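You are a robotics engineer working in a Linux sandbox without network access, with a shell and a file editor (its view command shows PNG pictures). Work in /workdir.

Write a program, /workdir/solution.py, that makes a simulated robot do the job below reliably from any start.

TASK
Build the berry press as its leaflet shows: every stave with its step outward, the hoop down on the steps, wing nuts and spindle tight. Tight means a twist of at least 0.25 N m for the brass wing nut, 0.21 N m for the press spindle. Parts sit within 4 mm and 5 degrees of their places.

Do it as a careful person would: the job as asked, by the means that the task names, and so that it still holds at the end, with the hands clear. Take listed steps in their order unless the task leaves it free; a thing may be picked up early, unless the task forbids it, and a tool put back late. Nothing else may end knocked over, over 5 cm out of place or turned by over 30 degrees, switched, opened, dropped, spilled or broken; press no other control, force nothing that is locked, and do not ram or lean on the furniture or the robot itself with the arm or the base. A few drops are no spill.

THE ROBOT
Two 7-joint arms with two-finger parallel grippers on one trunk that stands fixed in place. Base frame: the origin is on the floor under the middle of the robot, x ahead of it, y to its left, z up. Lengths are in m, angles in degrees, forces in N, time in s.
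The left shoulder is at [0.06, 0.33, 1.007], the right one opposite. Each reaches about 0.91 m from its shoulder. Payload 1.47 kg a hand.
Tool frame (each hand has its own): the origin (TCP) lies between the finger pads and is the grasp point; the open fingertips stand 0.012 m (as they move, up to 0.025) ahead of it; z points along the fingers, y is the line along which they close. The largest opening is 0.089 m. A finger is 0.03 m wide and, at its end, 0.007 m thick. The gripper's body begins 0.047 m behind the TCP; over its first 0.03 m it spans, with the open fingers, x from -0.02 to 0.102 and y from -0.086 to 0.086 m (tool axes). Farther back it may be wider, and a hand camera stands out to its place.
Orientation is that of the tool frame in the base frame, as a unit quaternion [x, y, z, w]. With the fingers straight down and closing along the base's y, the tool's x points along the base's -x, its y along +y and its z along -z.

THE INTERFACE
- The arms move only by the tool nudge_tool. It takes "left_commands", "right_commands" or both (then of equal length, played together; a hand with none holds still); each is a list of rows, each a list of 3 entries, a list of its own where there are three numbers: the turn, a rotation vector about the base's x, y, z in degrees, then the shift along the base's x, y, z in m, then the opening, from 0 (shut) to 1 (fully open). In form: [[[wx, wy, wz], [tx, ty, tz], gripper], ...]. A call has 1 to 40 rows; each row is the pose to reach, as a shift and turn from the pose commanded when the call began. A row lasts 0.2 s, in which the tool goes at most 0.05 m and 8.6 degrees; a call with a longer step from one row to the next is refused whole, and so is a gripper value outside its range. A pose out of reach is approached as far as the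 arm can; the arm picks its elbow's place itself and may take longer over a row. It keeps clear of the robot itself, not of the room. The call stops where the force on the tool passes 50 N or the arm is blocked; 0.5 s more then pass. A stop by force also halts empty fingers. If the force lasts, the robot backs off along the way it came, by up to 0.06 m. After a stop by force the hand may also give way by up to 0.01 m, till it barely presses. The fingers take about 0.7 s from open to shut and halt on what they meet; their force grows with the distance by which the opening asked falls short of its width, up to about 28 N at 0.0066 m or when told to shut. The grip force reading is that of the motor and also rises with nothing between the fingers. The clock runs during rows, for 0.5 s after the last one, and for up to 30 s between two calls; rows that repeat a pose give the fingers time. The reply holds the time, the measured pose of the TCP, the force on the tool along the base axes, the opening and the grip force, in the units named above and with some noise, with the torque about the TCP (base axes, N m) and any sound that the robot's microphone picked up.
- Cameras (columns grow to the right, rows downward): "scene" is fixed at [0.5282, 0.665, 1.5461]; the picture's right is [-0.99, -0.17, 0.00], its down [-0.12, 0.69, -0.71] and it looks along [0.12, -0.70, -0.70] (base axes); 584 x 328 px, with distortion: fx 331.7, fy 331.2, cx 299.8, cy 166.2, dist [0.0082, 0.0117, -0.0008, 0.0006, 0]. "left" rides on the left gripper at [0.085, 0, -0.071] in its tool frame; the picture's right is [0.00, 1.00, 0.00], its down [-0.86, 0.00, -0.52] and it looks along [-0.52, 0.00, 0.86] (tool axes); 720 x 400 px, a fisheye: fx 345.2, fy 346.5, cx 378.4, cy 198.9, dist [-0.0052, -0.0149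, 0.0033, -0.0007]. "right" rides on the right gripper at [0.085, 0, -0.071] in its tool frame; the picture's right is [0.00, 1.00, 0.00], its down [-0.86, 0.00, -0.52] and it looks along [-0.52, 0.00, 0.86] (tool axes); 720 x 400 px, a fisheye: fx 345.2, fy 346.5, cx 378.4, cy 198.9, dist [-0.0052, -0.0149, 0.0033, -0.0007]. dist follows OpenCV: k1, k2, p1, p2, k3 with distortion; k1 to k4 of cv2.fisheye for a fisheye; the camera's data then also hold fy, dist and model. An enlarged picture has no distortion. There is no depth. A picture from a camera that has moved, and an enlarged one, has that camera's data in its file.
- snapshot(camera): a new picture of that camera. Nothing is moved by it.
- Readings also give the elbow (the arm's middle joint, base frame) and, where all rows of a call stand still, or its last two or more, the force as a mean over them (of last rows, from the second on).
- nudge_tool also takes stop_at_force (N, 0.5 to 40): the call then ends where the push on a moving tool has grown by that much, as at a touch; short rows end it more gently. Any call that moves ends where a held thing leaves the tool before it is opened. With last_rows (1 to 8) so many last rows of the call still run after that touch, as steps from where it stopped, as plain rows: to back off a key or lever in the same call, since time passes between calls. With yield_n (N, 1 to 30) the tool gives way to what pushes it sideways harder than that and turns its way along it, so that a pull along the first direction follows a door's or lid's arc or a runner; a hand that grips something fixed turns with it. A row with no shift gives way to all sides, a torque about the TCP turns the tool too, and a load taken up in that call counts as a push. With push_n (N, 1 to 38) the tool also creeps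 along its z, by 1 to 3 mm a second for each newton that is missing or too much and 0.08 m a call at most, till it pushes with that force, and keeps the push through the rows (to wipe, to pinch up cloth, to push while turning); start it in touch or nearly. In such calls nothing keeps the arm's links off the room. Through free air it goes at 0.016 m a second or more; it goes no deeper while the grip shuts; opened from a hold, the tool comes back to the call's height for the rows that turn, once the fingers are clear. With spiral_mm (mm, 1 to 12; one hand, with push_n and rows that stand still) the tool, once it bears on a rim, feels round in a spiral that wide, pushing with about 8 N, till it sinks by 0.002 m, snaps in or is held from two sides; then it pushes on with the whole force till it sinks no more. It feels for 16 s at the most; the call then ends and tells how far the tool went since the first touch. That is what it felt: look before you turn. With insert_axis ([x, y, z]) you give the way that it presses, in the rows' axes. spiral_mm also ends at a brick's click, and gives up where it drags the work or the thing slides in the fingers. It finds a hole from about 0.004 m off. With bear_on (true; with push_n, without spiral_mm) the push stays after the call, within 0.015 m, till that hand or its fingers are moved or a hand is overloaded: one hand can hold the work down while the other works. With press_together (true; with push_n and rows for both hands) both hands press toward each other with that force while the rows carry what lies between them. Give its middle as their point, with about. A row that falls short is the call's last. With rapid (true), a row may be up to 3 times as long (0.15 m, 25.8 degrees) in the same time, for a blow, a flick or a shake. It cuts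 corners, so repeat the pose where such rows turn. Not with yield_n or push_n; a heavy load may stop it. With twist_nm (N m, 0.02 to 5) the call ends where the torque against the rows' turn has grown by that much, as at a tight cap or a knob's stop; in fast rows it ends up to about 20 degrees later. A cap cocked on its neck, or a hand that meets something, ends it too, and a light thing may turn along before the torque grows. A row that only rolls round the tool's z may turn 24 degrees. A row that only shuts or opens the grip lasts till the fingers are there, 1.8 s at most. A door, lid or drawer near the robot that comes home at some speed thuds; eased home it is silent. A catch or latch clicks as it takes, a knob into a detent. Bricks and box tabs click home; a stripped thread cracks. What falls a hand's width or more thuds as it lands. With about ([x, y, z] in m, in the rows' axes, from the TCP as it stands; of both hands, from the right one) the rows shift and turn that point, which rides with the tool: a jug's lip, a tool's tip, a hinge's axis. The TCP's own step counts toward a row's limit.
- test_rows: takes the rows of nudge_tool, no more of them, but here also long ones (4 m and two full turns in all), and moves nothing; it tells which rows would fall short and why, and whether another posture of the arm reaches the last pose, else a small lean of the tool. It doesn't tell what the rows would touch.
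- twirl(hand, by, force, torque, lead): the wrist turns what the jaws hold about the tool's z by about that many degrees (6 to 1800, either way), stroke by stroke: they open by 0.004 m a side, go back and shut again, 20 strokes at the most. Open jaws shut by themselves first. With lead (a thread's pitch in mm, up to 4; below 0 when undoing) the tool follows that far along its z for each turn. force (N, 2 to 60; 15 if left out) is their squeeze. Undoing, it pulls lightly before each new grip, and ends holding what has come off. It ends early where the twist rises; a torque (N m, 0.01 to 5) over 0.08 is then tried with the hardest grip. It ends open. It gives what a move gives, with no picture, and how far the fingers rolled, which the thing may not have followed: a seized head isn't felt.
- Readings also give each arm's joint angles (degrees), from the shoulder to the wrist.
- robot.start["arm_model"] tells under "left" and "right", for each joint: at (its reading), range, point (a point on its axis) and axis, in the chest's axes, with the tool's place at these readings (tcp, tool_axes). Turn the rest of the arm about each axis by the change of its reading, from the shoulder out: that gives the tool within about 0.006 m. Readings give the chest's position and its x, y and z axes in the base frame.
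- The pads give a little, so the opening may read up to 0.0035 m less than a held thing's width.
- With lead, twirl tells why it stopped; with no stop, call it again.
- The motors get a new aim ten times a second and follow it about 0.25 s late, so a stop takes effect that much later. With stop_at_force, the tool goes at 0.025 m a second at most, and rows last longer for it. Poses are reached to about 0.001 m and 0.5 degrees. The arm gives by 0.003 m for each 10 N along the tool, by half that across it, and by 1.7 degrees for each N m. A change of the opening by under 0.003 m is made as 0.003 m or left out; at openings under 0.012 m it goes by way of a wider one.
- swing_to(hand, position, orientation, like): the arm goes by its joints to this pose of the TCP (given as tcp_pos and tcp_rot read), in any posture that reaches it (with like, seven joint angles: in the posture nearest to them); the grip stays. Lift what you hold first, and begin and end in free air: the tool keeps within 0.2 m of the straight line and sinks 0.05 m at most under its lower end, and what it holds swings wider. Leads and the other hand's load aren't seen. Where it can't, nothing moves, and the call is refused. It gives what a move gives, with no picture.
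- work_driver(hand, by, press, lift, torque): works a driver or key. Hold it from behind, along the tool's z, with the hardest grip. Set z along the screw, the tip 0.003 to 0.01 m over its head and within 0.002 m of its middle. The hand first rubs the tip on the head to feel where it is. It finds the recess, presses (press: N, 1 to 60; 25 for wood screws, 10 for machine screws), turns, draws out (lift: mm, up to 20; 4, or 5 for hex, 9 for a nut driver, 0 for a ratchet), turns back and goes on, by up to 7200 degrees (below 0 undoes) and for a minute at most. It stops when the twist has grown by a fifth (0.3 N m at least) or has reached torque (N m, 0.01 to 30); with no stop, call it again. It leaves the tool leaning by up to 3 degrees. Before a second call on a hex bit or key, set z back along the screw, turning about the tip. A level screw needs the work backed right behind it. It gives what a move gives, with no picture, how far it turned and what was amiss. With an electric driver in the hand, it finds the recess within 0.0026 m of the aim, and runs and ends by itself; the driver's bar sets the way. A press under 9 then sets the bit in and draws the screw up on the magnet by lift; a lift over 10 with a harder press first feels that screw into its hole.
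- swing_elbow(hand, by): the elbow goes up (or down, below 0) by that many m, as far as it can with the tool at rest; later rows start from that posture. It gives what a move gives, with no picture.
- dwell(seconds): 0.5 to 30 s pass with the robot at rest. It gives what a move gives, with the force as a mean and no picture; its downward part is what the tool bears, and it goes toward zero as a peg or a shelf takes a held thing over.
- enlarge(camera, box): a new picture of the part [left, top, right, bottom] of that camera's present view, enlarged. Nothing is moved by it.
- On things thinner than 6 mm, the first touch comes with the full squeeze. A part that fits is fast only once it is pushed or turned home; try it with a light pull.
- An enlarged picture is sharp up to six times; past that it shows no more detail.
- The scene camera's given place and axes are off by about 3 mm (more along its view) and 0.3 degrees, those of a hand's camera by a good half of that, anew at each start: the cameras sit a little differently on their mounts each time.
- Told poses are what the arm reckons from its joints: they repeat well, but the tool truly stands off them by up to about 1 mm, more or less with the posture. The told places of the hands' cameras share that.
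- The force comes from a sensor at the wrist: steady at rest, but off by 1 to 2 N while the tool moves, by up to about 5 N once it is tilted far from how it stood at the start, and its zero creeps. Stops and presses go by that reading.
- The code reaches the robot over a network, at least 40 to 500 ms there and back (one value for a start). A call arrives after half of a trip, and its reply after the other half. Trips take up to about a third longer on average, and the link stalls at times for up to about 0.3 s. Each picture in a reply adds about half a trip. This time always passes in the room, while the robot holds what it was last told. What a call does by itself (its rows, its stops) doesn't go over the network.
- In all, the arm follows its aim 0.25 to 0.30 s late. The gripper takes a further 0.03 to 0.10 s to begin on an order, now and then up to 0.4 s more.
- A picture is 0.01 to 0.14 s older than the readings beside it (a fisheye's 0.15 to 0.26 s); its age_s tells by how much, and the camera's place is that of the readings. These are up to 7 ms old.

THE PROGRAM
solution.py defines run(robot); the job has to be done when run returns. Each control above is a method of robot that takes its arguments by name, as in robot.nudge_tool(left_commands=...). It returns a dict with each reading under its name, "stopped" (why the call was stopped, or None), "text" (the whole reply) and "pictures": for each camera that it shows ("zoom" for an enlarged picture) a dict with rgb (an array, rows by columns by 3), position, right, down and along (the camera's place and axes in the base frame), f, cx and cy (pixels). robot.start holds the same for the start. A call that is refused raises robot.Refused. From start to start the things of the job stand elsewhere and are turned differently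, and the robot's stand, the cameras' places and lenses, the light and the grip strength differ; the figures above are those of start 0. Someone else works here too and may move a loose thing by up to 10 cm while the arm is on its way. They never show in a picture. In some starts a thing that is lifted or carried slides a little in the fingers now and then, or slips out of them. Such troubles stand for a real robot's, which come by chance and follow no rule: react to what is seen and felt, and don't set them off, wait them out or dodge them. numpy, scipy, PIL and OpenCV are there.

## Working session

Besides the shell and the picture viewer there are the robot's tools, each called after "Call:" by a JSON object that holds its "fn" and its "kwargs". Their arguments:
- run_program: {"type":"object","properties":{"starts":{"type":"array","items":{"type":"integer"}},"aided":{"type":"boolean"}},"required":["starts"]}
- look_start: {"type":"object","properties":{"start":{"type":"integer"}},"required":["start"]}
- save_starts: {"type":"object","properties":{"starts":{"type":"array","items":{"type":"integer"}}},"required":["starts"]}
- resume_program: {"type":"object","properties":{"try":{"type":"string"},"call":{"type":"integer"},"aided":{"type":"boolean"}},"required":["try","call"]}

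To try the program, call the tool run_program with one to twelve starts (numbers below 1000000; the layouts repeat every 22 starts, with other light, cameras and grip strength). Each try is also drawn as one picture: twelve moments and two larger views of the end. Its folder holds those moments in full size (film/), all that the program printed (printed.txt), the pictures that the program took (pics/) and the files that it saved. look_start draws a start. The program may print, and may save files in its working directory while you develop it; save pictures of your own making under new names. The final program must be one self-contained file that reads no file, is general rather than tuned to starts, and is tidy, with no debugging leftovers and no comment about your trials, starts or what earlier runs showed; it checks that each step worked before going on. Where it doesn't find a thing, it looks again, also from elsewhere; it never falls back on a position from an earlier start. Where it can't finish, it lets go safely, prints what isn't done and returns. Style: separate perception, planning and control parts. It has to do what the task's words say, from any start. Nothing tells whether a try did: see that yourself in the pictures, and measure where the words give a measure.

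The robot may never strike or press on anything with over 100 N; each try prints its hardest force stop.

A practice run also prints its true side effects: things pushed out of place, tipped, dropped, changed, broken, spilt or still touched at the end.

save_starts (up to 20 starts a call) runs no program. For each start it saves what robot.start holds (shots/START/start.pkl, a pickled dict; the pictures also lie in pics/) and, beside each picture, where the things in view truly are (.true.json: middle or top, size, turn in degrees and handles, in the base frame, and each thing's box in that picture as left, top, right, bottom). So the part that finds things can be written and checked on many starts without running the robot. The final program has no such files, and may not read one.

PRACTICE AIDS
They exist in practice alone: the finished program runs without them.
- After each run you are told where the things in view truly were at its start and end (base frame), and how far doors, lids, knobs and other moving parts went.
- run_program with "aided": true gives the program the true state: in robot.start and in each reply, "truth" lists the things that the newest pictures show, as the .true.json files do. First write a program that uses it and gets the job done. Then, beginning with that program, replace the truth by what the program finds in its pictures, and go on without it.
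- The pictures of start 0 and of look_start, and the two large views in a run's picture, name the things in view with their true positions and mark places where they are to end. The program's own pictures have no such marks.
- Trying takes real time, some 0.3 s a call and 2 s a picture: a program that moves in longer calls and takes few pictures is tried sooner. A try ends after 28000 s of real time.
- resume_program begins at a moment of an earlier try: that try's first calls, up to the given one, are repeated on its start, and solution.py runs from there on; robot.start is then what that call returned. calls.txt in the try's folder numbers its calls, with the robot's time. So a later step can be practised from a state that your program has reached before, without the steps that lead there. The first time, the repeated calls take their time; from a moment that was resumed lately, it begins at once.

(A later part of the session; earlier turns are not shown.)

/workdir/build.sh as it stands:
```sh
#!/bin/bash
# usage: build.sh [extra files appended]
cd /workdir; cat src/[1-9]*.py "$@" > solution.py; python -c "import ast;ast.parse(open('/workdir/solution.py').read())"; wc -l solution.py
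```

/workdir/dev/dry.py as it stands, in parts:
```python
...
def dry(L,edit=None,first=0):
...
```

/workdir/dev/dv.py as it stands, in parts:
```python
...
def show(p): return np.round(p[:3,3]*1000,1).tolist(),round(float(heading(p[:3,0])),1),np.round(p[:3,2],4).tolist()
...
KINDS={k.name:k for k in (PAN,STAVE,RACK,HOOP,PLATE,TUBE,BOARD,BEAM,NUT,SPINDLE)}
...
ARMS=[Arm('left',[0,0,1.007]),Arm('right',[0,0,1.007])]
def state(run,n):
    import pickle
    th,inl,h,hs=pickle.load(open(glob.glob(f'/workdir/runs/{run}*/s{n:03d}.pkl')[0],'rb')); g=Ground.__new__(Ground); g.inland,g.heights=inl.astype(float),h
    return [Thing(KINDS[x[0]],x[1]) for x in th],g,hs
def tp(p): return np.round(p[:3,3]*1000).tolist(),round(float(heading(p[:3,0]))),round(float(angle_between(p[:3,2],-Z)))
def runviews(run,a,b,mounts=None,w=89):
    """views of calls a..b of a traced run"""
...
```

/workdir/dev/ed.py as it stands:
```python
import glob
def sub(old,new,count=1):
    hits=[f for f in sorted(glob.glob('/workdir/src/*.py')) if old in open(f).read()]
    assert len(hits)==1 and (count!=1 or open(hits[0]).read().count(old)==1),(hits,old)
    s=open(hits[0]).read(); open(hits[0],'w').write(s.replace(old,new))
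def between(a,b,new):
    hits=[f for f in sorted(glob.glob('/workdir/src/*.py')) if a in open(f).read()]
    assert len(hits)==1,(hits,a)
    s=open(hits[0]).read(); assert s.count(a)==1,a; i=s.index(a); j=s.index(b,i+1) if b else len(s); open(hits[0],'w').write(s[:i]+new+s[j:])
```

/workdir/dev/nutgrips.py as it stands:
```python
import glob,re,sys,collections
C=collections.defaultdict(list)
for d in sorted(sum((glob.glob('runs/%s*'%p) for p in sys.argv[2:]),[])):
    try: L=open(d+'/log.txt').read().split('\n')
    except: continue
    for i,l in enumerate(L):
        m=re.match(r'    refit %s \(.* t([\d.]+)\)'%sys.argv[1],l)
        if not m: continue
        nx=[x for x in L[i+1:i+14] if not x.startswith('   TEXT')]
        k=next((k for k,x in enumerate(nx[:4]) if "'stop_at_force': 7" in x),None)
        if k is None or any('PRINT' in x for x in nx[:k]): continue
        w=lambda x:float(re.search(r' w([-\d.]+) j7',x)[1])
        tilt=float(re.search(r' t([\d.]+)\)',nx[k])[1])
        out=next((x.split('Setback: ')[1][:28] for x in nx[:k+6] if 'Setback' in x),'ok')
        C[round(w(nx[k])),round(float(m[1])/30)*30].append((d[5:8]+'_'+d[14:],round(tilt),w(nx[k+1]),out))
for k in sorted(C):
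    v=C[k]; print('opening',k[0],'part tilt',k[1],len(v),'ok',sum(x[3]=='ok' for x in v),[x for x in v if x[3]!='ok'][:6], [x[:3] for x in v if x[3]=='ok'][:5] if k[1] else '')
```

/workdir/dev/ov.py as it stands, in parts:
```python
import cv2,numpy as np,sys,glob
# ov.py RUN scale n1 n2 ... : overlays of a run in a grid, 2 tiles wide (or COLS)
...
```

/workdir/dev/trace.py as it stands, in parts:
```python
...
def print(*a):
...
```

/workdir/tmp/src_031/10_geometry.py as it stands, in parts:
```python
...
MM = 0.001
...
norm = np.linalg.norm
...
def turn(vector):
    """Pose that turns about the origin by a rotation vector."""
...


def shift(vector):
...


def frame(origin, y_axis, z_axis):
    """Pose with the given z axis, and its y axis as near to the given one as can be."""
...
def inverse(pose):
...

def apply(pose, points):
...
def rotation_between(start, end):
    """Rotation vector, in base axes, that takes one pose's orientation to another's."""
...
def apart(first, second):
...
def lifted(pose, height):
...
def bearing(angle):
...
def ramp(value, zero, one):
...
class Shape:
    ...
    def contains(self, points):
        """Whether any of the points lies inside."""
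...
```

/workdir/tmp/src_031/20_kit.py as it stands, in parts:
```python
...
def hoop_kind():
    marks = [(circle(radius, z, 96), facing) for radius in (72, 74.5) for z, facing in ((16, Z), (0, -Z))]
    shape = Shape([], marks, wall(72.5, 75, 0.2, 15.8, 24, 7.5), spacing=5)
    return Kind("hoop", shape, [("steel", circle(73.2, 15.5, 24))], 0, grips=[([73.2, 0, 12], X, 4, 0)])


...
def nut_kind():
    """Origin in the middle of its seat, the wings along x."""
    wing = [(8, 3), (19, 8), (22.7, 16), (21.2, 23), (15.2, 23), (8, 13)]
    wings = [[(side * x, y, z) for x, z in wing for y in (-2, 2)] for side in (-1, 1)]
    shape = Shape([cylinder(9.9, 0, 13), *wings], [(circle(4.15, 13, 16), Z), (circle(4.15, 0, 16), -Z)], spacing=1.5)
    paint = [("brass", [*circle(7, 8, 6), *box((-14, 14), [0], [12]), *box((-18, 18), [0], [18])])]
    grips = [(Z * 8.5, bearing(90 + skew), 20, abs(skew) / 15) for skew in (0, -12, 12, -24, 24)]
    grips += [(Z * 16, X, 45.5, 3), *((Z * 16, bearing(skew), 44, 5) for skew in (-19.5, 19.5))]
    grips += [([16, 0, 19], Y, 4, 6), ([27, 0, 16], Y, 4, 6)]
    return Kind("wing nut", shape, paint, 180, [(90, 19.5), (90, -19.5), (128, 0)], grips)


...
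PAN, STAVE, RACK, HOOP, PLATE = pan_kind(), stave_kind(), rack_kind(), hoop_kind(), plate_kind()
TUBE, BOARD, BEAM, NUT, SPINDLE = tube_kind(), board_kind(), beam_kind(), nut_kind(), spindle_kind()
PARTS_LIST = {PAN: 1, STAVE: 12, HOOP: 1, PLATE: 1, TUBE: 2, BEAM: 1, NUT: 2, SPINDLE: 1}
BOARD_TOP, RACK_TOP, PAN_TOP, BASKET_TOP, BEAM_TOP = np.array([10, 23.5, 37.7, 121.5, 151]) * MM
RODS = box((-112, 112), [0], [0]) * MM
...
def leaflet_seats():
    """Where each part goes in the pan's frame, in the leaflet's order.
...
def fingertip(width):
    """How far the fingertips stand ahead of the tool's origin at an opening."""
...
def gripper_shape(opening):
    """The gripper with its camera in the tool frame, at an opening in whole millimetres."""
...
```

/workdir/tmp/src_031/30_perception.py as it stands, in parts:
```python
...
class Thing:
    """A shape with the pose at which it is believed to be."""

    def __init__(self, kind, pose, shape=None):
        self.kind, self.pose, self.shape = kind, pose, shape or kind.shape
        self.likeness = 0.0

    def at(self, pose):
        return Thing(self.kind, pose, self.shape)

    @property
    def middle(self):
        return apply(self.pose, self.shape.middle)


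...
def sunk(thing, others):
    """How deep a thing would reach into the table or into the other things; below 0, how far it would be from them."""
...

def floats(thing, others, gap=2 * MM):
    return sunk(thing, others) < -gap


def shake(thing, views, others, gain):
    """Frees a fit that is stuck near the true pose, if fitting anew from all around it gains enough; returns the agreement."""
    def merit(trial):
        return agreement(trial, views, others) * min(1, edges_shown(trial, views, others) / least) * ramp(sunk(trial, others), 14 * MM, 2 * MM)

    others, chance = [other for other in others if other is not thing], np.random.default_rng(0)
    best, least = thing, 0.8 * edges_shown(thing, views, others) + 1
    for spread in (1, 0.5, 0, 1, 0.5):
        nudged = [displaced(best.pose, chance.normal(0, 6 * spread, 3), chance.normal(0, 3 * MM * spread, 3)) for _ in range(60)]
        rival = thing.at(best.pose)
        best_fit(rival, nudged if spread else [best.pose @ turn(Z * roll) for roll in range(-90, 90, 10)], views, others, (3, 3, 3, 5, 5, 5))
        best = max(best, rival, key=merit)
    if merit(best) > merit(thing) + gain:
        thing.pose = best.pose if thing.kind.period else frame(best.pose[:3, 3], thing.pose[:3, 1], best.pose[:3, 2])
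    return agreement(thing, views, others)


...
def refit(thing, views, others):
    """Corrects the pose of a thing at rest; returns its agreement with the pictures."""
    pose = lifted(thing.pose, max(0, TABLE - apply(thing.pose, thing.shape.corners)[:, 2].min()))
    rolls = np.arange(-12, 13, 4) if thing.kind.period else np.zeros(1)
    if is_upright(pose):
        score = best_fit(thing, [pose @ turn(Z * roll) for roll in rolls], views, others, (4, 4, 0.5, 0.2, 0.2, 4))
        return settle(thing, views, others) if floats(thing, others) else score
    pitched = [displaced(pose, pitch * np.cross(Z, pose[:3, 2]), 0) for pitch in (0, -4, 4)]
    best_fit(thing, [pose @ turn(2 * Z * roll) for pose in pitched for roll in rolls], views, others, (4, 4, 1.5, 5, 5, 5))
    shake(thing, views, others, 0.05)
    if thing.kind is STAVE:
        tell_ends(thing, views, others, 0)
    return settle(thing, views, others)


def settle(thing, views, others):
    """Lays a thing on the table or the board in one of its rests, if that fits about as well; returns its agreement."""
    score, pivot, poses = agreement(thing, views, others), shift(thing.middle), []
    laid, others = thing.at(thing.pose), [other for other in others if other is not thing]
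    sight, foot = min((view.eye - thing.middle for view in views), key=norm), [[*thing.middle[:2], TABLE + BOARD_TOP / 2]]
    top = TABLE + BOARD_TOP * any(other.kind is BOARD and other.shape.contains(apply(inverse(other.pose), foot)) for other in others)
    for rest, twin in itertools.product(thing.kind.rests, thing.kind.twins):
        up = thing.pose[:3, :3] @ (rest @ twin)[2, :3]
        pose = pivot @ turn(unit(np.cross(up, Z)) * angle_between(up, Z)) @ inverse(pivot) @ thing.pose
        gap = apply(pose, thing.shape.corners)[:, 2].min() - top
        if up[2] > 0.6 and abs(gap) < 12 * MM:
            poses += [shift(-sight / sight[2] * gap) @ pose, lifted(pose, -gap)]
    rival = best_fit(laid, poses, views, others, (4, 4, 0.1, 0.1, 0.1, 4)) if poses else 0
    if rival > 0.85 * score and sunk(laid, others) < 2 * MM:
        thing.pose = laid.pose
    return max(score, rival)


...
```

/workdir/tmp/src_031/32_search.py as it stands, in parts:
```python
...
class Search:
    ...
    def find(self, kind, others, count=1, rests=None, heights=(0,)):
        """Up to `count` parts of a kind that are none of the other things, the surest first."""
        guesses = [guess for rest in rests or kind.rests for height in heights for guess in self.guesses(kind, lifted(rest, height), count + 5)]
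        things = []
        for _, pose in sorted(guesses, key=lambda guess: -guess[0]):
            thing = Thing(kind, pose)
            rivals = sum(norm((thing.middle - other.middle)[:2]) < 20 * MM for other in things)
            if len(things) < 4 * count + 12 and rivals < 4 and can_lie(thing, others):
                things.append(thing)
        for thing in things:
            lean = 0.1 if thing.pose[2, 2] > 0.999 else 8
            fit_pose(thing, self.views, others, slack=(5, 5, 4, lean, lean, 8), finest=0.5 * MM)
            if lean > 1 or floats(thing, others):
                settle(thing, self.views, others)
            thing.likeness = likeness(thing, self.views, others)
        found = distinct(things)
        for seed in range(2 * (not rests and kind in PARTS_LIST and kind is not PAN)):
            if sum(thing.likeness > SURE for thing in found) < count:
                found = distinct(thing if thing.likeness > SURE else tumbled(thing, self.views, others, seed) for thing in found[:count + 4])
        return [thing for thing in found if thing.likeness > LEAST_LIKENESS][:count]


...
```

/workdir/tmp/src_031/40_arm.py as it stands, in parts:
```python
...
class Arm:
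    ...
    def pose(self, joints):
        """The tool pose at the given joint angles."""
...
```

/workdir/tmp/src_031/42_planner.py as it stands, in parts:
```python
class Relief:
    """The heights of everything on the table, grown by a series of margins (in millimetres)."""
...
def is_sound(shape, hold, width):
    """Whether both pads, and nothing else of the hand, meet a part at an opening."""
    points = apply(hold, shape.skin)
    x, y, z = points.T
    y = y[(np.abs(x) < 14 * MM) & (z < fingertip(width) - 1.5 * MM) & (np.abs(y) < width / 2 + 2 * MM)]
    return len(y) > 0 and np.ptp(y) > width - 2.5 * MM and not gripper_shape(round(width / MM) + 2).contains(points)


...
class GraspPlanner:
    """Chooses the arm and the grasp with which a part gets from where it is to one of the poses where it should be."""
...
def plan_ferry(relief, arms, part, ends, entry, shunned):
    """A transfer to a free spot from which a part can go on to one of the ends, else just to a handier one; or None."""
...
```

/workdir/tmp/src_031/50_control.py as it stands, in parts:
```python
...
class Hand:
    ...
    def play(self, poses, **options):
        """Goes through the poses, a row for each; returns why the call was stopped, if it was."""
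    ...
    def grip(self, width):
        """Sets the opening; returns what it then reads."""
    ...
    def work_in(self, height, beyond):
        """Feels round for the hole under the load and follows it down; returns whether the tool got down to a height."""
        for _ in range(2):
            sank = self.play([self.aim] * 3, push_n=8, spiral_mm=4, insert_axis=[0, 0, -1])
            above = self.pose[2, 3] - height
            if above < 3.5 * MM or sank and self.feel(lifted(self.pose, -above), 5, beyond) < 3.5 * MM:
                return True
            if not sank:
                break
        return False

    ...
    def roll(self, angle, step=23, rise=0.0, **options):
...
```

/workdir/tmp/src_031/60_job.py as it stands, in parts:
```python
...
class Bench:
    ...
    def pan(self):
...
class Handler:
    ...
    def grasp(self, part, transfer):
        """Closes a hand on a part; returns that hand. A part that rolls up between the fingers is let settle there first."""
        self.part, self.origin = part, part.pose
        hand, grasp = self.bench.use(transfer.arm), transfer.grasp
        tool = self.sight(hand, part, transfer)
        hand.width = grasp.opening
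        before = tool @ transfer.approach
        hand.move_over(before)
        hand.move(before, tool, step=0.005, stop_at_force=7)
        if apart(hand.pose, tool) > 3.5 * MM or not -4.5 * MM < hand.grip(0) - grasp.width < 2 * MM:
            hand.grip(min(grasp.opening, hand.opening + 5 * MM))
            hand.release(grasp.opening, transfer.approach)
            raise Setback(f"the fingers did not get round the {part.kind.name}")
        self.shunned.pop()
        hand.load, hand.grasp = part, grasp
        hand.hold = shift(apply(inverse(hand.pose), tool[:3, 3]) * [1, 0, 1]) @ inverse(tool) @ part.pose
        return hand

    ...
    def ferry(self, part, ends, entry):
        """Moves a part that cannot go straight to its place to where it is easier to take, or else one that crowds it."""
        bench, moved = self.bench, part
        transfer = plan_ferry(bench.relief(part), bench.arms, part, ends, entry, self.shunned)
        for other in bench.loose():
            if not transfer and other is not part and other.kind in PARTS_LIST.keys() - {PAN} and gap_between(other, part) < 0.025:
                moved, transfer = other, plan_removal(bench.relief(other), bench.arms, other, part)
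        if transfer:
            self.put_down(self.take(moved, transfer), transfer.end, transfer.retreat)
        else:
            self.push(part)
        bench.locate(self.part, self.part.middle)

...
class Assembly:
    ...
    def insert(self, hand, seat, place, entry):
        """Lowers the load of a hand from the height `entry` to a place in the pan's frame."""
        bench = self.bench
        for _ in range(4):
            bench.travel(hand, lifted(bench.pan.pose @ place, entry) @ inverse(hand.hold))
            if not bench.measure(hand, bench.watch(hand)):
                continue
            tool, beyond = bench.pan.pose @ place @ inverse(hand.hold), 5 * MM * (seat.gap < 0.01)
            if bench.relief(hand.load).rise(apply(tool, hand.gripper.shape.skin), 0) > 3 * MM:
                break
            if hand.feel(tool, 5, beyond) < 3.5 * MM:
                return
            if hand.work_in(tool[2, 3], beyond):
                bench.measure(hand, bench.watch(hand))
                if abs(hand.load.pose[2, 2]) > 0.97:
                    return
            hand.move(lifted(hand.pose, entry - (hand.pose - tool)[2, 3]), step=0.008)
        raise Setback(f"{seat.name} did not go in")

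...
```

```bash
cd /workdir && cat > tmp/e9.py <<'EOF'
import sys; sys.path.insert(0,'dev')
from ed import *
sub('''    @property
    def middle(self):
        return apply(self.pose, self.shape.middle)
''','''    def move_to(self, pose):
        """Takes on a pose; a round thing keeps its roll."""
        self.pose = pose if self.kind.period else frame(pose[:3, 3], self.pose[:3, 1], pose[:3, 2])

    @property
    def middle(self):
        return apply(self.pose, self.shape.middle)
''')
sub('''        thing.pose = best.pose if thing.kind.period else frame(best.pose[:3, 3], thing.pose[:3, 1], best.pose[:3, 2])
''','''        thing.move_to(best.pose)
''')
sub('''    if rival > 0.85 * score and sunk(laid, others) < 2 * MM:
        thing.pose = laid.pose
''','''    if rival > 0.85 * score and sunk(laid, others) < max(2 * MM, sunk(thing, others)):
        thing.move_to(laid.pose)
''')
sub('''        return settle(thing, views, others) if floats(thing, others) else score
''','''        score = settle(thing, views, others) if floats(thing, others) else score
        return shake(thing, views, others, 0.15) if 0.4 < score < 0.75 and thing.kind in SMALL_PARTS else score
''')
sub('''BOARD_TOP, RACK_TOP, PAN_TOP, BASKET_TOP, BEAM_TOP = ''','''SMALL_PARTS = PARTS_LIST.keys() - {PAN}
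BOARD_TOP, RACK_TOP, PAN_TOP, BASKET_TOP, BEAM_TOP = ''')
sub("not rests and kind in PARTS_LIST and kind is not PAN","not rests and kind in SMALL_PARTS")
sub("other.kind in PARTS_LIST.keys() - {PAN} and gap","other.kind in SMALL_PARTS and gap")
sub("np.ptp(y) > width - 2.5 * MM","np.ptp(y) > width - 0.9 * MM")
sub('''            sank = self.play([self.aim] * 3, push_n=8, spiral_mm=4, insert_axis=[0, 0, -1])
''','''            start = self.pose
            sank = self.play([self.aim] * 3, push_n=8, spiral_mm=4, insert_axis=[0, 0, -1]) or apart(start, self.pose) > 0.04
''')
sub('''                if abs(hand.load.pose[2, 2]) > 0.97:
''','''                if abs(hand.load.pose[2, 2]) > 0.97 and norm((hand.load.pose - bench.pan.pose @ place)[:2, 3]) < 8 * MM:
''')
EOF
python tmp/e9.py && cat > tmp/t1.py <<'EOF'
import sys; sys.path.insert(0,'dev')
from dv import *
for k in KINDS.values():
    out=[]
    for g in k.grips:
        best=0
        for angle in range(0,360,30):
            basis=frame(g.point,g.line,apply(turn(g.line*angle),-Y if abs(g.line[2])>.9 else -Z))@shift(Z*(.009-fingertip(g.width)))
            x,y,z=apply(inverse(basis),k.shape.skin).T
            y=y[(np.abs(x)<14*MM)&(z<fingertip(g.width)-1.5*MM)&(np.abs(y)<g.width/2+2*MM)]
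            if len(y) and not gripper_shape(round(g.width/MM)+2).contains(apply(inverse(basis),k.shape.skin)): best=max(best,np.ptp(y))
        out.append(round((best-g.width)*1000,1))
    print(k.name,out)
th,g,hs=state('032_start176',442); nut=[t for t in th if t.kind is NUT and t.pose[2,3]<.8][0]
vs=runviews('032_start176',442,442); t0=time.time(); print(refit(nut,vs,th),show(nut.pose),time.time()-t0)
for n,a in ((386,384),(412,410),(390,388)):
    th,g,hs=state('032_start184',n); t=[t for t in th if t.kind is TUBE and abs(t.pose[2,2])<.8][0]
    vs=runviews('032_start184',a,n); b=t.pose; print(refit(t,vs,th),show(t.pose),rotation_between(b,t.pose).round(),sunk(t,th))
th,g,hs=state('032_start176',411); nut=[t for t in th if t.kind is NUT and t.pose[2,3]<.8][0]
rel=Relief(g,[t for t in th if t is not nut]); seat=leaflet_seats()[-2]
ends=[lifted(th[0].pose@seat.pose,seat.gap)@turn(Z*a) for a in range(0,360,20)]
t0=time.time(); T=GraspPlanner(rel,ARMS,NUT,.037).best([nut.pose],ends)
if T: print(T.cost,T.grasp.width,tp(T.start@T.grasp.tool),tp(T.end@T.grasp.tool),time.time()-t0)
T=plan_ferry(rel,ARMS,nut,ends,.037,[])
if T: print('ferry',T.cost,T.grasp.width,tp(T.start@T.grasp.tool),tp(T.end@T.grasp.tool),tp(T.end),time.time()-t0)
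EOF
OMP_NUM_THREADS=1 python tmp/t1.py | sed 's/np.float64//g'
```

```text
pan [-22.5, (-0.2), (-0.2), (-0.2), -22.5, -22.5, -22.5, (-0.2), (-0.2), (-0.2), -22.5, -22.5]
stave [(-0.0), (-0.0), (-0.0), (-0.0), (-0.0), (-0.0), (-0.0), (-0.0), (-0.0)]
rack []
hoop [(-0.4)]
plate [(-0.0), (-0.0)]
tube [(-0.3), (-0.3), (-0.3)]
board []
beam [(-0.0), (-0.0), (-0.0), (-0.0)]
wing nut [(-0.2), (-0.2), (-0.2), (0.4), (0.4), (-0.1), (0.1), (0.1), -4.0, (-0.0)]
spindle [(-0.0), (-0.2), (-0.3), (-0.2), (-0.2), (-0.3), (1.8), -25.5, -25.5, -25.5, -25.5, -25.5, -25.5, -25.5]
0.9906855188398559 ([578.3, -398.2, 741.9], 105.1, [-0.062, -0.3714, 0.9264]) 0.7970290184020996
0.9818933478788653 ([769.4, -180.6, 745.1], -108.8, [-0.9862, -0.1656, -0.0084]) [ 0.  0. -0.] 0.004571627345337115
0.6750863855774973 ([653.7, -164.6, 748.8], 97.7, [0.9909, 0.1346, -0.0]) [-0.  0. -0.] 1.9415391786514746e-06
0.9724832091424871 ([769.8, -181.5, 748.8], 99.8, [-0.9855, -0.1698, -0.0]) [-1. -0.  0.] 2.1042664420933832e-05
10.459131386139568 0.044 ([576.0, -431.0, 768.0], -110, 37) ([654.0, -123.0, 922.0], -67, 53) 1.477487325668335
ferry 12.76954392634962 0.044 ([573.0, -437.0, 767.0], 70, 52) ([580.0, -467.0, 770.0], -91, 38) ([580.0, -450.0, 740.0], 160, 180) 4.8482582569122314
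```

```bash
cd /workdir && cat > tmp/t2.py <<'EOF'
import sys; sys.path.insert(0,'dev')
from dv import *
th,g,hs=state('032_start176',411); nut=[t for t in th if t.kind is NUT and t.pose[2,3]<.8][0]
rel=Relief(g,[t for t in th if t is not nut]); seat=leaflet_seats()[-2]
ends=[lifted(th[0].pose@seat.pose,seat.gap)@turn(Z*a) for a in range(0,360,20)]
T=GraspPlanner(rel,ARMS,NUT,.037).best([nut.pose],ends)
P=np.array([(s*x,y,z) for s in(-1,1) for x,z in [(19,8),(22.7,16),(21.2,23)] for y in(-2,2)])*MM
print(np.c_[apply(inverse(T.grasp.tool),P)*1000-[0,0,fingertip(.044)*1000],apply(T.start,P)[:,2]*1000-740].round(1))
EOF
OMP_NUM_THREADS=1 python tmp/t2.py; COLS=4 python dev/ov.py 032_start184 0.45 386 412 && echo ok
```

```text
[[ -4.1  18.6  -3.7  14.3]
 [ -6.4  17.2  -6.7  18.1]
 [  1.5  22.1  -9.5  15.6]
 [ -0.8  20.7 -12.5  19.3]
 [  7.4  20.7 -13.4  15.1]
 [  5.1  19.3 -16.4  18.8]
 [  3.7 -17.2   6.4   1.7]
 [  1.4 -18.6   3.4   5.4]
 [ 10.8 -20.7   2.5   0.4]
 [  8.5 -22.1  -0.5   4.2]
 [ 16.  -19.3  -2.2   0.9]
 [ 13.7 -20.7  -5.1   4.7]]
ok
```

View /workdir/tmp/m.png

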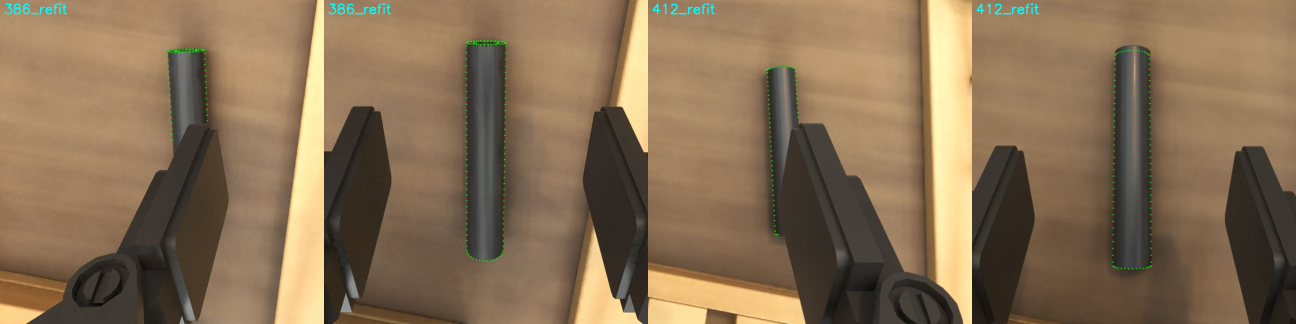

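```bash
cd /workdir && grep -h -A4 "refit hoop" runs/03[012]*/log.txt | grep -o " w[0-9]\.[0-9] " | sort | uniq -c | tr '\n' ' '; cat > tmp/e10.py <<'EOF'
import sys; sys.path.insert(0,'dev')
from ed import *
sub('''def floats(thing, others, gap=2 * MM):''','''def plausibility(thing, others):
    """From 1 for a thing that has room where it is, to 0 for one that is deep inside something else."""
    return ramp(sunk(thing, others), 14 * MM, 2 * MM)


def floats(thing, others, gap=2 * MM):''')
sub(" * ramp(sunk(trial, others), 14 * MM, 2 * MM)"," * plausibility(trial, others)")
sub("if rival > 0.85 * score and sunk(laid, others) < max(2 * MM, sunk(thing, others)):","if rival * plausibility(laid, others) ** 2 > 0.85 * score * plausibility(thing, others) ** 2:")
sub("np.ptp(y) > width - 0.9 * MM","np.ptp(y) > width - 0.7 * MM")
sub("(z < fingertip(width) - 1.5 * MM)","(z < fingertip(width) - 2.8 * MM)")
sub("grips=[([73.2, 0, 12], X, 4, 0)]","grips=[([73.2, 0, 12], X, 3.2, 0)]")
sub("[(Z * 16, X, 45.5, 3), *((Z * 16, bearing(skew), 44, 5)","[(Z * 16, X, 45.7, 3), *((Z * 16, bearing(skew), 44.6, 5)")
EOF
python tmp/e10.py && cat > tmp/t1.py <<'EOF'
import sys; sys.path.insert(0,'dev')
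from dv import *
for n,a in ((386,384),(412,410),(390,388)):
    th,g,hs=state('032_start184',n); t=[t for t in th if t.kind is TUBE and abs(t.pose[2,2])<.8][0]
    vs=runviews('032_start184',a,n); b=t.pose; print(refit(t,vs,th),show(t.pose),rotation_between(b,t.pose).round(),sunk(t,th))
th,g,hs=state('032_start176',411); nut=[t for t in th if t.kind is NUT and t.pose[2,3]<.8][0]
rel=Relief(g,[t for t in th if t is not nut]); seat=leaflet_seats()[-2]
ends=[lifted(th[0].pose@seat.pose,seat.gap)@turn(Z*a) for a in range(0,360,20)]
t0=time.time(); T=GraspPlanner(rel,ARMS,NUT,.037).best([nut.pose],ends)
P=np.array([(s*x,y,z) for s in(-1,1) for x,z in [(22.7,16)] for y in(-2,2)])*MM
if T: print(T.cost,T.grasp.width,tp(T.start@T.grasp.tool),tp(T.end@T.grasp.tool),time.time()-t0,(apply(inverse(T.grasp.tool),P)*1000-[0,0,fingertip(.044)*1000]).round(1).tolist())
T=plan_ferry(rel,ARMS,nut,ends,.037,[])
if T: print('ferry',T.cost,T.grasp.width,tp(T.start@T.grasp.tool),tp(T.end@T.grasp.tool),tp(T.end),time.time()-t0,(apply(inverse(T.grasp.tool),P)*1000-[0,0,fingertip(.044)*1000]).round(1).tolist())
EOF
OMP_NUM_THREADS=1 python tmp/t1.py | sed 's/np.float64//g'; cat dev/dry.py | head -50
```

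```text
      3  w0.0        1  w2.3        1  w3.0        4  w3.6        5  w3.8       12  w4.0        2  w4.1       15  w4.3        6  w4.4        4  w4.5        6  w4.6        1  w5.3  0.9818933478788653 ([769.8, -180.4, 748.8], -80.4, [-0.986, -0.1667, -0.0]) [0. 1. 0.] 2.0565606250189106e-05
0.6750863855774973 ([653.7, -164.6, 748.8], 97.7, [0.9909, 0.1346, -0.0]) [-0.  0. -0.] 1.9415391786514746e-06
0.9724832091424871 ([769.8, -181.5, 748.8], 99.8, [-0.9855, -0.1698, -0.0]) [-1. -0.  0.] 2.1042664420933832e-05
11.345206089456177 0.0446 ([575.0, -432.0, 765.0], 70, 60) ([655.0, -125.0, 923.0], 113, 30) 1.6295406818389893 [[-4.1, -22.1, -11.9], [-0.8, -20.7, -13.8], [-17.2, 20.7, -4.3], [-13.9, 22.1, -6.2]]
ferry 10.658253500870716 0.0446 ([576.0, -429.0, 764.0], -110, 0) ([575.0, -442.0, 769.0], -90, 67) ([580.0, -445.0, 744.0], 0, 155) 15.450040817260742 [[-5.0, 22.1, -14.8], [-5.0, 20.7, -18.5], [-5.0, -20.7, 0.4], [-5.0, -22.1, -3.4]]
"""planner-only dry run: python dev/dry.py LAYOUT..."""
import glob,sys,pickle,time,traceback,os
for f in sorted(glob.glob('/workdir/src/[1-9]*.py')): exec(compile(open(f).read(),f,'exec'))
KINDS={k.name:k for k in (PAN,STAVE,RACK,HOOP,PLATE,TUBE,BOARD,BEAM,NUT,SPINDLE)}
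def tilt(p): return round(angle_between(p[:3,2],-Z))
OUT=[]
def print(*a): OUT.append('\n  !!'+' '.join(map(str,a))[:90])
def put(h,p,q=None):
    r=h.readings; r[h.side+'_tcp_pos']=p[:3,3]; r[h.side+'_tcp_rot']=Rotation.from_matrix(p[:3,:3]).as_quat(); h.aim=p
    if q is not None: r[h.side+'_joint angles']=q
    if h.load: h.load.pose=p@h.hold
def play(h,poses,**o):
    for p in poses:
        q=h.arm.posture(p,h.reading('joint angles')[6]); put(h,p,q and q.joints)
        if q is None: OUT.append('UNREACH')
    h.readings[h.side+'_opening']=h.width or W[0]
W=[0]; Hand.play=play; Hand.look=lambda *a:None; Hand.swing=lambda h,q:(put(h,h.arm.pose(q),q),OUT.append('swing'))
_feel=Hand.feel; Hand.feel=lambda h,t,f,beyond=0:_feel(h,t,f)
refit=lambda *a:1; Bench.watch=lambda *a:None; Bench.measure=lambda *a:True
def fit_seated(t,place,*a): t.pose=frame(place[:3,3],t.pose[:3,1],Z); return 1
Hand.screw=lambda *a:True
def locate(b,part,place):
    hand=min((h for h in b.hands if not h.load),key=lambda h:norm(place-h.arm.shoulder)); b.views_over(b.use(hand.arm),[(max(place[0],.46),place[1])])
Bench.locate=locate
_g=Handler.grasp
def grasp(s,part,t):
    W[0]=t.grasp.width; own=hand_points(t.grasp.width,t.grasp.opening); R=s.bench.relief(part)
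    if t.cost>4 or part.kind is PAN or s.ferrying: OUT.append('%s:%s%.1f/%d>%d/r%d,%d%s'%('F-'*s.ferrying+part.kind.name[:3],'LR'[t.arm.sign<0],t.cost,tilt(t.start@t.grasp.tool),tilt(t.end@t.grasp.tool),*(R.clearance(apply(p@t.grasp.tool,own)) for p in(t.start,t.end)),'/w%d'%(t.grasp.width*1000)*(t.grasp.width!=part.kind.grips[0][2])))
    return _g(s,part,t)
Handler.grasp=grasp
_fe=Handler.ferry; Handler.ferrying=0; Handler.ATTEMPTS=4
def ferry(s,*a):
    s.ferrying=1
    try: _fe(s,*a)
    finally: s.ferrying=0
Handler.ferry=ferry
class R: Refused=KeyError
def dry(L,edit=None,first=0):
    R.start={'chest position':[0,0,1.007],'pictures':{'left':1,'right':1}}
    for s in('left','right'): R.start.update({s+'_tcp_pos':[0,0,0],s+'_tcp_rot':[0,0,0,1],s+'_opening':.0888,s+'_ft_force':[0,0,0]})
    A=Assembly(R); b=A.bench; th,inl,h=pickle.load(open(f'/workdir/tmp/W_{L:02d}.pkl','rb')); b.ground=Ground.__new__(Ground); b.ground.inland,b.ground.heights=inl,h
    b.things=[Thing(KINDS[n],p) for n,p in th]; b.take_stock=lambda:None
    for h in b.hands: p=b.rest_pose(h); put(h,p,h.arm.posture(p).joints)
    if edit: edit(A)
    t0=time.process_time(); OUT.clear()
    try: A.build(); A.withdraw()
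    except (Setback,Impasse) as e: print('FAILED',e,A.seats[0].name)
    except Exception: traceback.print_exc()
    sys.stdout.write('L%d %ds pan%s rod%d %s\n'%(L,time.process_time()-t0,(*(b.pan.pose[:2,3]*1000).astype(int).tolist(),int(heading(b.pan.pose[:3,0]))),1000*max(min(norm((r-a.shoulder)[:2]) for a in b.arms) for r in apply(b.pan.pose,RODS)),' '.join(k for k,_ in itertools.groupby(OUT)))); sys.stdout.flush()
    return A
```

```bash
cd /workdir && cat > tmp/e11.py <<'EOF'
import sys; sys.path.insert(0,'dev')
from ed import *
sub("(np.abs(x) < 14 * MM) & (z < fingertip","(np.abs(x) < 12.5 * MM) & (z < fingertip")
sub("grips=[([73.2, 0, 12], X, 3.2, 0)]","grips=[([73.2, 0, 12], X, 3.4, 0)]")
sub("hand.grip(0) - grasp.width < 2 * MM","hand.grip(0) - grasp.width < 2.6 * MM")
EOF
python tmp/e11.py; OMP_NUM_THREADS=1 python tmp/t1.py | tail -2| sed 's/np.float64//g'; (OMP_NUM_THREADS=1 python dev/dry.py 0 1 2 3 4 5 6 7 8 9 10 > tmp/o0.txt 2>&1 & OMP_NUM_THREADS=1 python dev/dry.py 11 12 13 14 15 16 17 18 19 20 21 > tmp/o1.txt 2>&1; wait); cut -c1-230 tmp/o0.txt tmp/o1.txt
```

```text
11.497965834623113 0.0446 ([578.0, -424.0, 764.0], 70, 0) ([662.0, -153.0, 915.0], -87, 90) 2.0746564865112305 [[-0.0, 22.1, -3.4], [-0.0, 20.7, 0.4], [0.0, -20.7, -18.5], [0.0, -22.1, -14.8]]
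ferry 10.658253500870716 0.0446 ([576.0, -429.0, 764.0], -110, 0) ([575.0, -442.0, 769.0], -90, 67) ([580.0, -445.0, 744.0], 0, 155) 16.355116844177246 [[-5.0, 22.1, -14.8], [-5.0, 20.7, -18.5], [-5.0, -20.7, 0.4], [-5.0, -22.1, -3.4]]
Still running in the background as job /tmp/bash_jobs.1000/b510651be450 (pid 6493).
```

```bash
cd /workdir && cat tmp/o0.txt tmp/o1.txt | sed 's/ pan([^)]*) rod[0-9]*//; s/pan:[^ ]* //g' | cut -c1-200
```

```text
L0 55s 
  !!FAILED a step did not come off hoop
L1 50s 
  !!FAILED a step did not come off hoop
L2 46s F-bea:L0.8/0>0/r20,20 
  !!Setback: there is no way to take the hoop. 
  !!FAILED there is no way to take the hoop hoop
L3 43s F-bea:L0.6/0>0/r20,20 
  !!FAILED a step did not come off hoop
L4 42s 
  !!FAILED a step did not come off hoop
L5 42s F-bea:L0.6/0>0/r20,20 F-bea:L0.7/0>0/r20,20 
  !!FAILED a step did not come off hoop
L6 48s sta:R4.1/7>8/r5,3 F-bea:L0.6/0>0/r20,20 F-bea:L0.7/8>8/r20,20 
  !!FAILED a step did not come off hoop
L7 49s 
  !!FAILED a step did not come off hoop
L8 52s F-bea:L1.6/8>8/r5,20 
  !!FAILED a step did not come off hoop
L9 79s sta:L4.6/15>15/r20,3 swing 
  !!FAILED a step did not come off hoop
L10 60s 
  !!FAILED a step did not come off hoop
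L11 54s F-bea:L1.3/0>0/r8,20 
  !!FAILED a step did not come off hoop
L12 54s F-bea:L11.6/30>30/r2,2 
  !!FAILED a step did not come off hoop
L13 54s 
  !!FAILED a step did not come off hoop
L14 46s F-bea:R15.6/45>45/r3,12 
  !!FAILED a step did not come off hoop
L15 48s 
  !!FAILED a step did not come off hoop
L16 47s F-bea:L1.0/8>8/r20,20 
  !!FAILED a step did not come off hoop
L17 32s sta:R4.1/7>8/r5,5 
  !!Setback: there is no way to take the hoop. 
  !!FAILED there is no way to take the hoop hoop
L18 54s F-bea:L2.5/15>15/r12,5 F-bea:L4.0/23>23/r3,20 
  !!FAILED a step did not come off hoop
L19 51s 
  !!FAILED a step did not come off hoop
L20 58s 
  !!Setback: there is no way to take the hoop. 
  !!FAILED there is no way to take the hoop hoop
L21 58s F-bea:L2.4/0>0/r5,20 
  !!FAILED a step did not come off hoop
```

```bash
cd /workdir && sed -i 's/X, 3.4, 0)\])/X, 3.6, 0)])/' src/20_kit.py && sed -i 's/grasp.width < 2.6 \* MM/grasp.width < 2.4 * MM/' src/60_job.py && (OMP_NUM_THREADS=1 python dev/dry.py 0 17 > tmp/o0.txt 2>&1 & OMP_NUM_THREADS=1 python dev/dry.py 16 2 > tmp/o1.txt 2>&1; wait); cat tmp/o0.txt tmp/o1.txt | sed 's/ pan([^)]*) rod[0-9]*//; s/pan:[^ ]* //g' | cut -c1-200
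```

```text
L0 30s win:R9.2/53>52/r20,8/w45 win:R12.1/0>90/r12,12/w44 spi:R5.1/26>52/r8,5/w13
L17 37s sta:R4.1/7>8/r5,5 
  !!Setback: there is no way to take the hoop. 
  !!FAILED there is no way to take the hoop hoop
L16 39s win:R4.6/15>15/r20,8/w45 win:R6.4/8>8/r3,12/w45 spi:R5.7/11>75/r20,8/w13
L2 29s win:R4.8/0>0/r20,12/w45 spi:R5.9/11>75/r20,8/w13
```

```bash
cd /workdir && sed -i 's/X, 3.6, 0)\])/X, 3, 0)])/' src/20_kit.py && sed -i 's/grasp.width < 2.4 \* MM/grasp.width < 2.8 * MM/' src/60_job.py && sed -i 's/gripper_shape(round(width \/ MM) + 2)/gripper_shape(round(width \/ MM) + 3)/' src/42_planner.py && (OMP_NUM_THREADS=1 python dev/dry.py 17 1 2 3 4 5 6 7 8 9 10 > tmp/o0.txt 2>&1 & OMP_NUM_THREADS=1 python dev/dry.py 11 12 13 14 15 16 0 18 19 20 21 > tmp/o1.txt 2>&1; wait); cat tmp/o0.txt tmp/o1.txt | sed 's/ pan([^)]*) rod[0-9]*//; s/pan:[^ ]* //g' | cut -c1-200
```

```text
L17 34s sta:R4.1/7>8/r5,5 hoo:L6.0/30>30/r20,2 win:R4.0/0>0/r5,5 spi:R6.1/10>75/r20,8/w13
L1 36s win:R5.9/15>15/r5,12/w45 F-spi:R9.2/17>16/r12,20/w25 spi:R5.4/18>67/r20,8/w13
L2 29s win:R4.8/0>0/r20,12/w45 spi:R5.9/11>75/r20,8/w13
L3 24s pla:R5.3/23>23/r20,3 win:R4.2/8>8/r3,5 spi:R7.4/5>83/r12,8/w13
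L4 29s pla:R4.1/15>15/r20,5 spi:R6.2/26>60/r12,5/w13
L5 32s spi:R6.3/11>75/r12,8/w13
L6 31s sta:R4.1/7>8/r5,3 spi:R5.4/20>75/r20,8/w13
L7 30s pla:R5.4/22>22/r20,3 win:R4.5/15>15/r5,5 spi:R4.4/13>68/r20,8/w13
L8 25s spi:R6.2/30>67/r20,8/w13
L9 33s sta:L4.6/15>15/r20,3 win:R5.1/8>7/r5,5 F-spi:R13.3/46>45/r5,20/w25 spi:R5.8/18>68/r20,8/w13
L10 25s win:R7.3/37>38/r12,5 spi:R6.0/11>75/r12,8/w13
L11 31s F-spi:R11.0/29>45/r12,20/w25 spi:R5.8/18>68/r20,8/w13
L12 27s win:R4.0/7>7/r5,5 spi:R5.9/26>60/r20,5/w13
L13 27s spi:R7.4/48>38/r5,8/w13
L14 27s pla:R5.3/23>22/r20,3 spi:R6.0/26>60/r20,5/w13
L15 37s win:R12.9/16>98/r20,3 spi:R6.0/26>60/r20,5/w13
L16 41s win:R4.6/15>15/r20,8/w45 win:R6.4/8>8/r3,12/w45 spi:R5.7/11>75/r20,8/w13
L0 30s win:R9.2/53>52/r20,8/w45 win:R12.1/0>90/r12,12/w44 spi:R5.1/26>52/r8,5/w13
L18 30s win:L4.5/0>0/r5,5 spi:R5.5/22>75/r20,8/w13
L19 23s pla:R5.3/23>23/r20,3 win:R4.6/15>15/r12,5 spi:R6.2/11>75/r20,8/w13
L20 24s pla:R4.8/15>15/r20,3 spi:R6.0/10>75/r20,8/w13
L21 23s win:R8.4/30>30/r5,5 spi:R7.1/5>83/r12,8/w13
```

```bash
cd /workdir
./build.sh dev/trace.py && rm -rf tmp/src_033 && cp -r src tmp/src_033
```

```text
2398 solution.py
```

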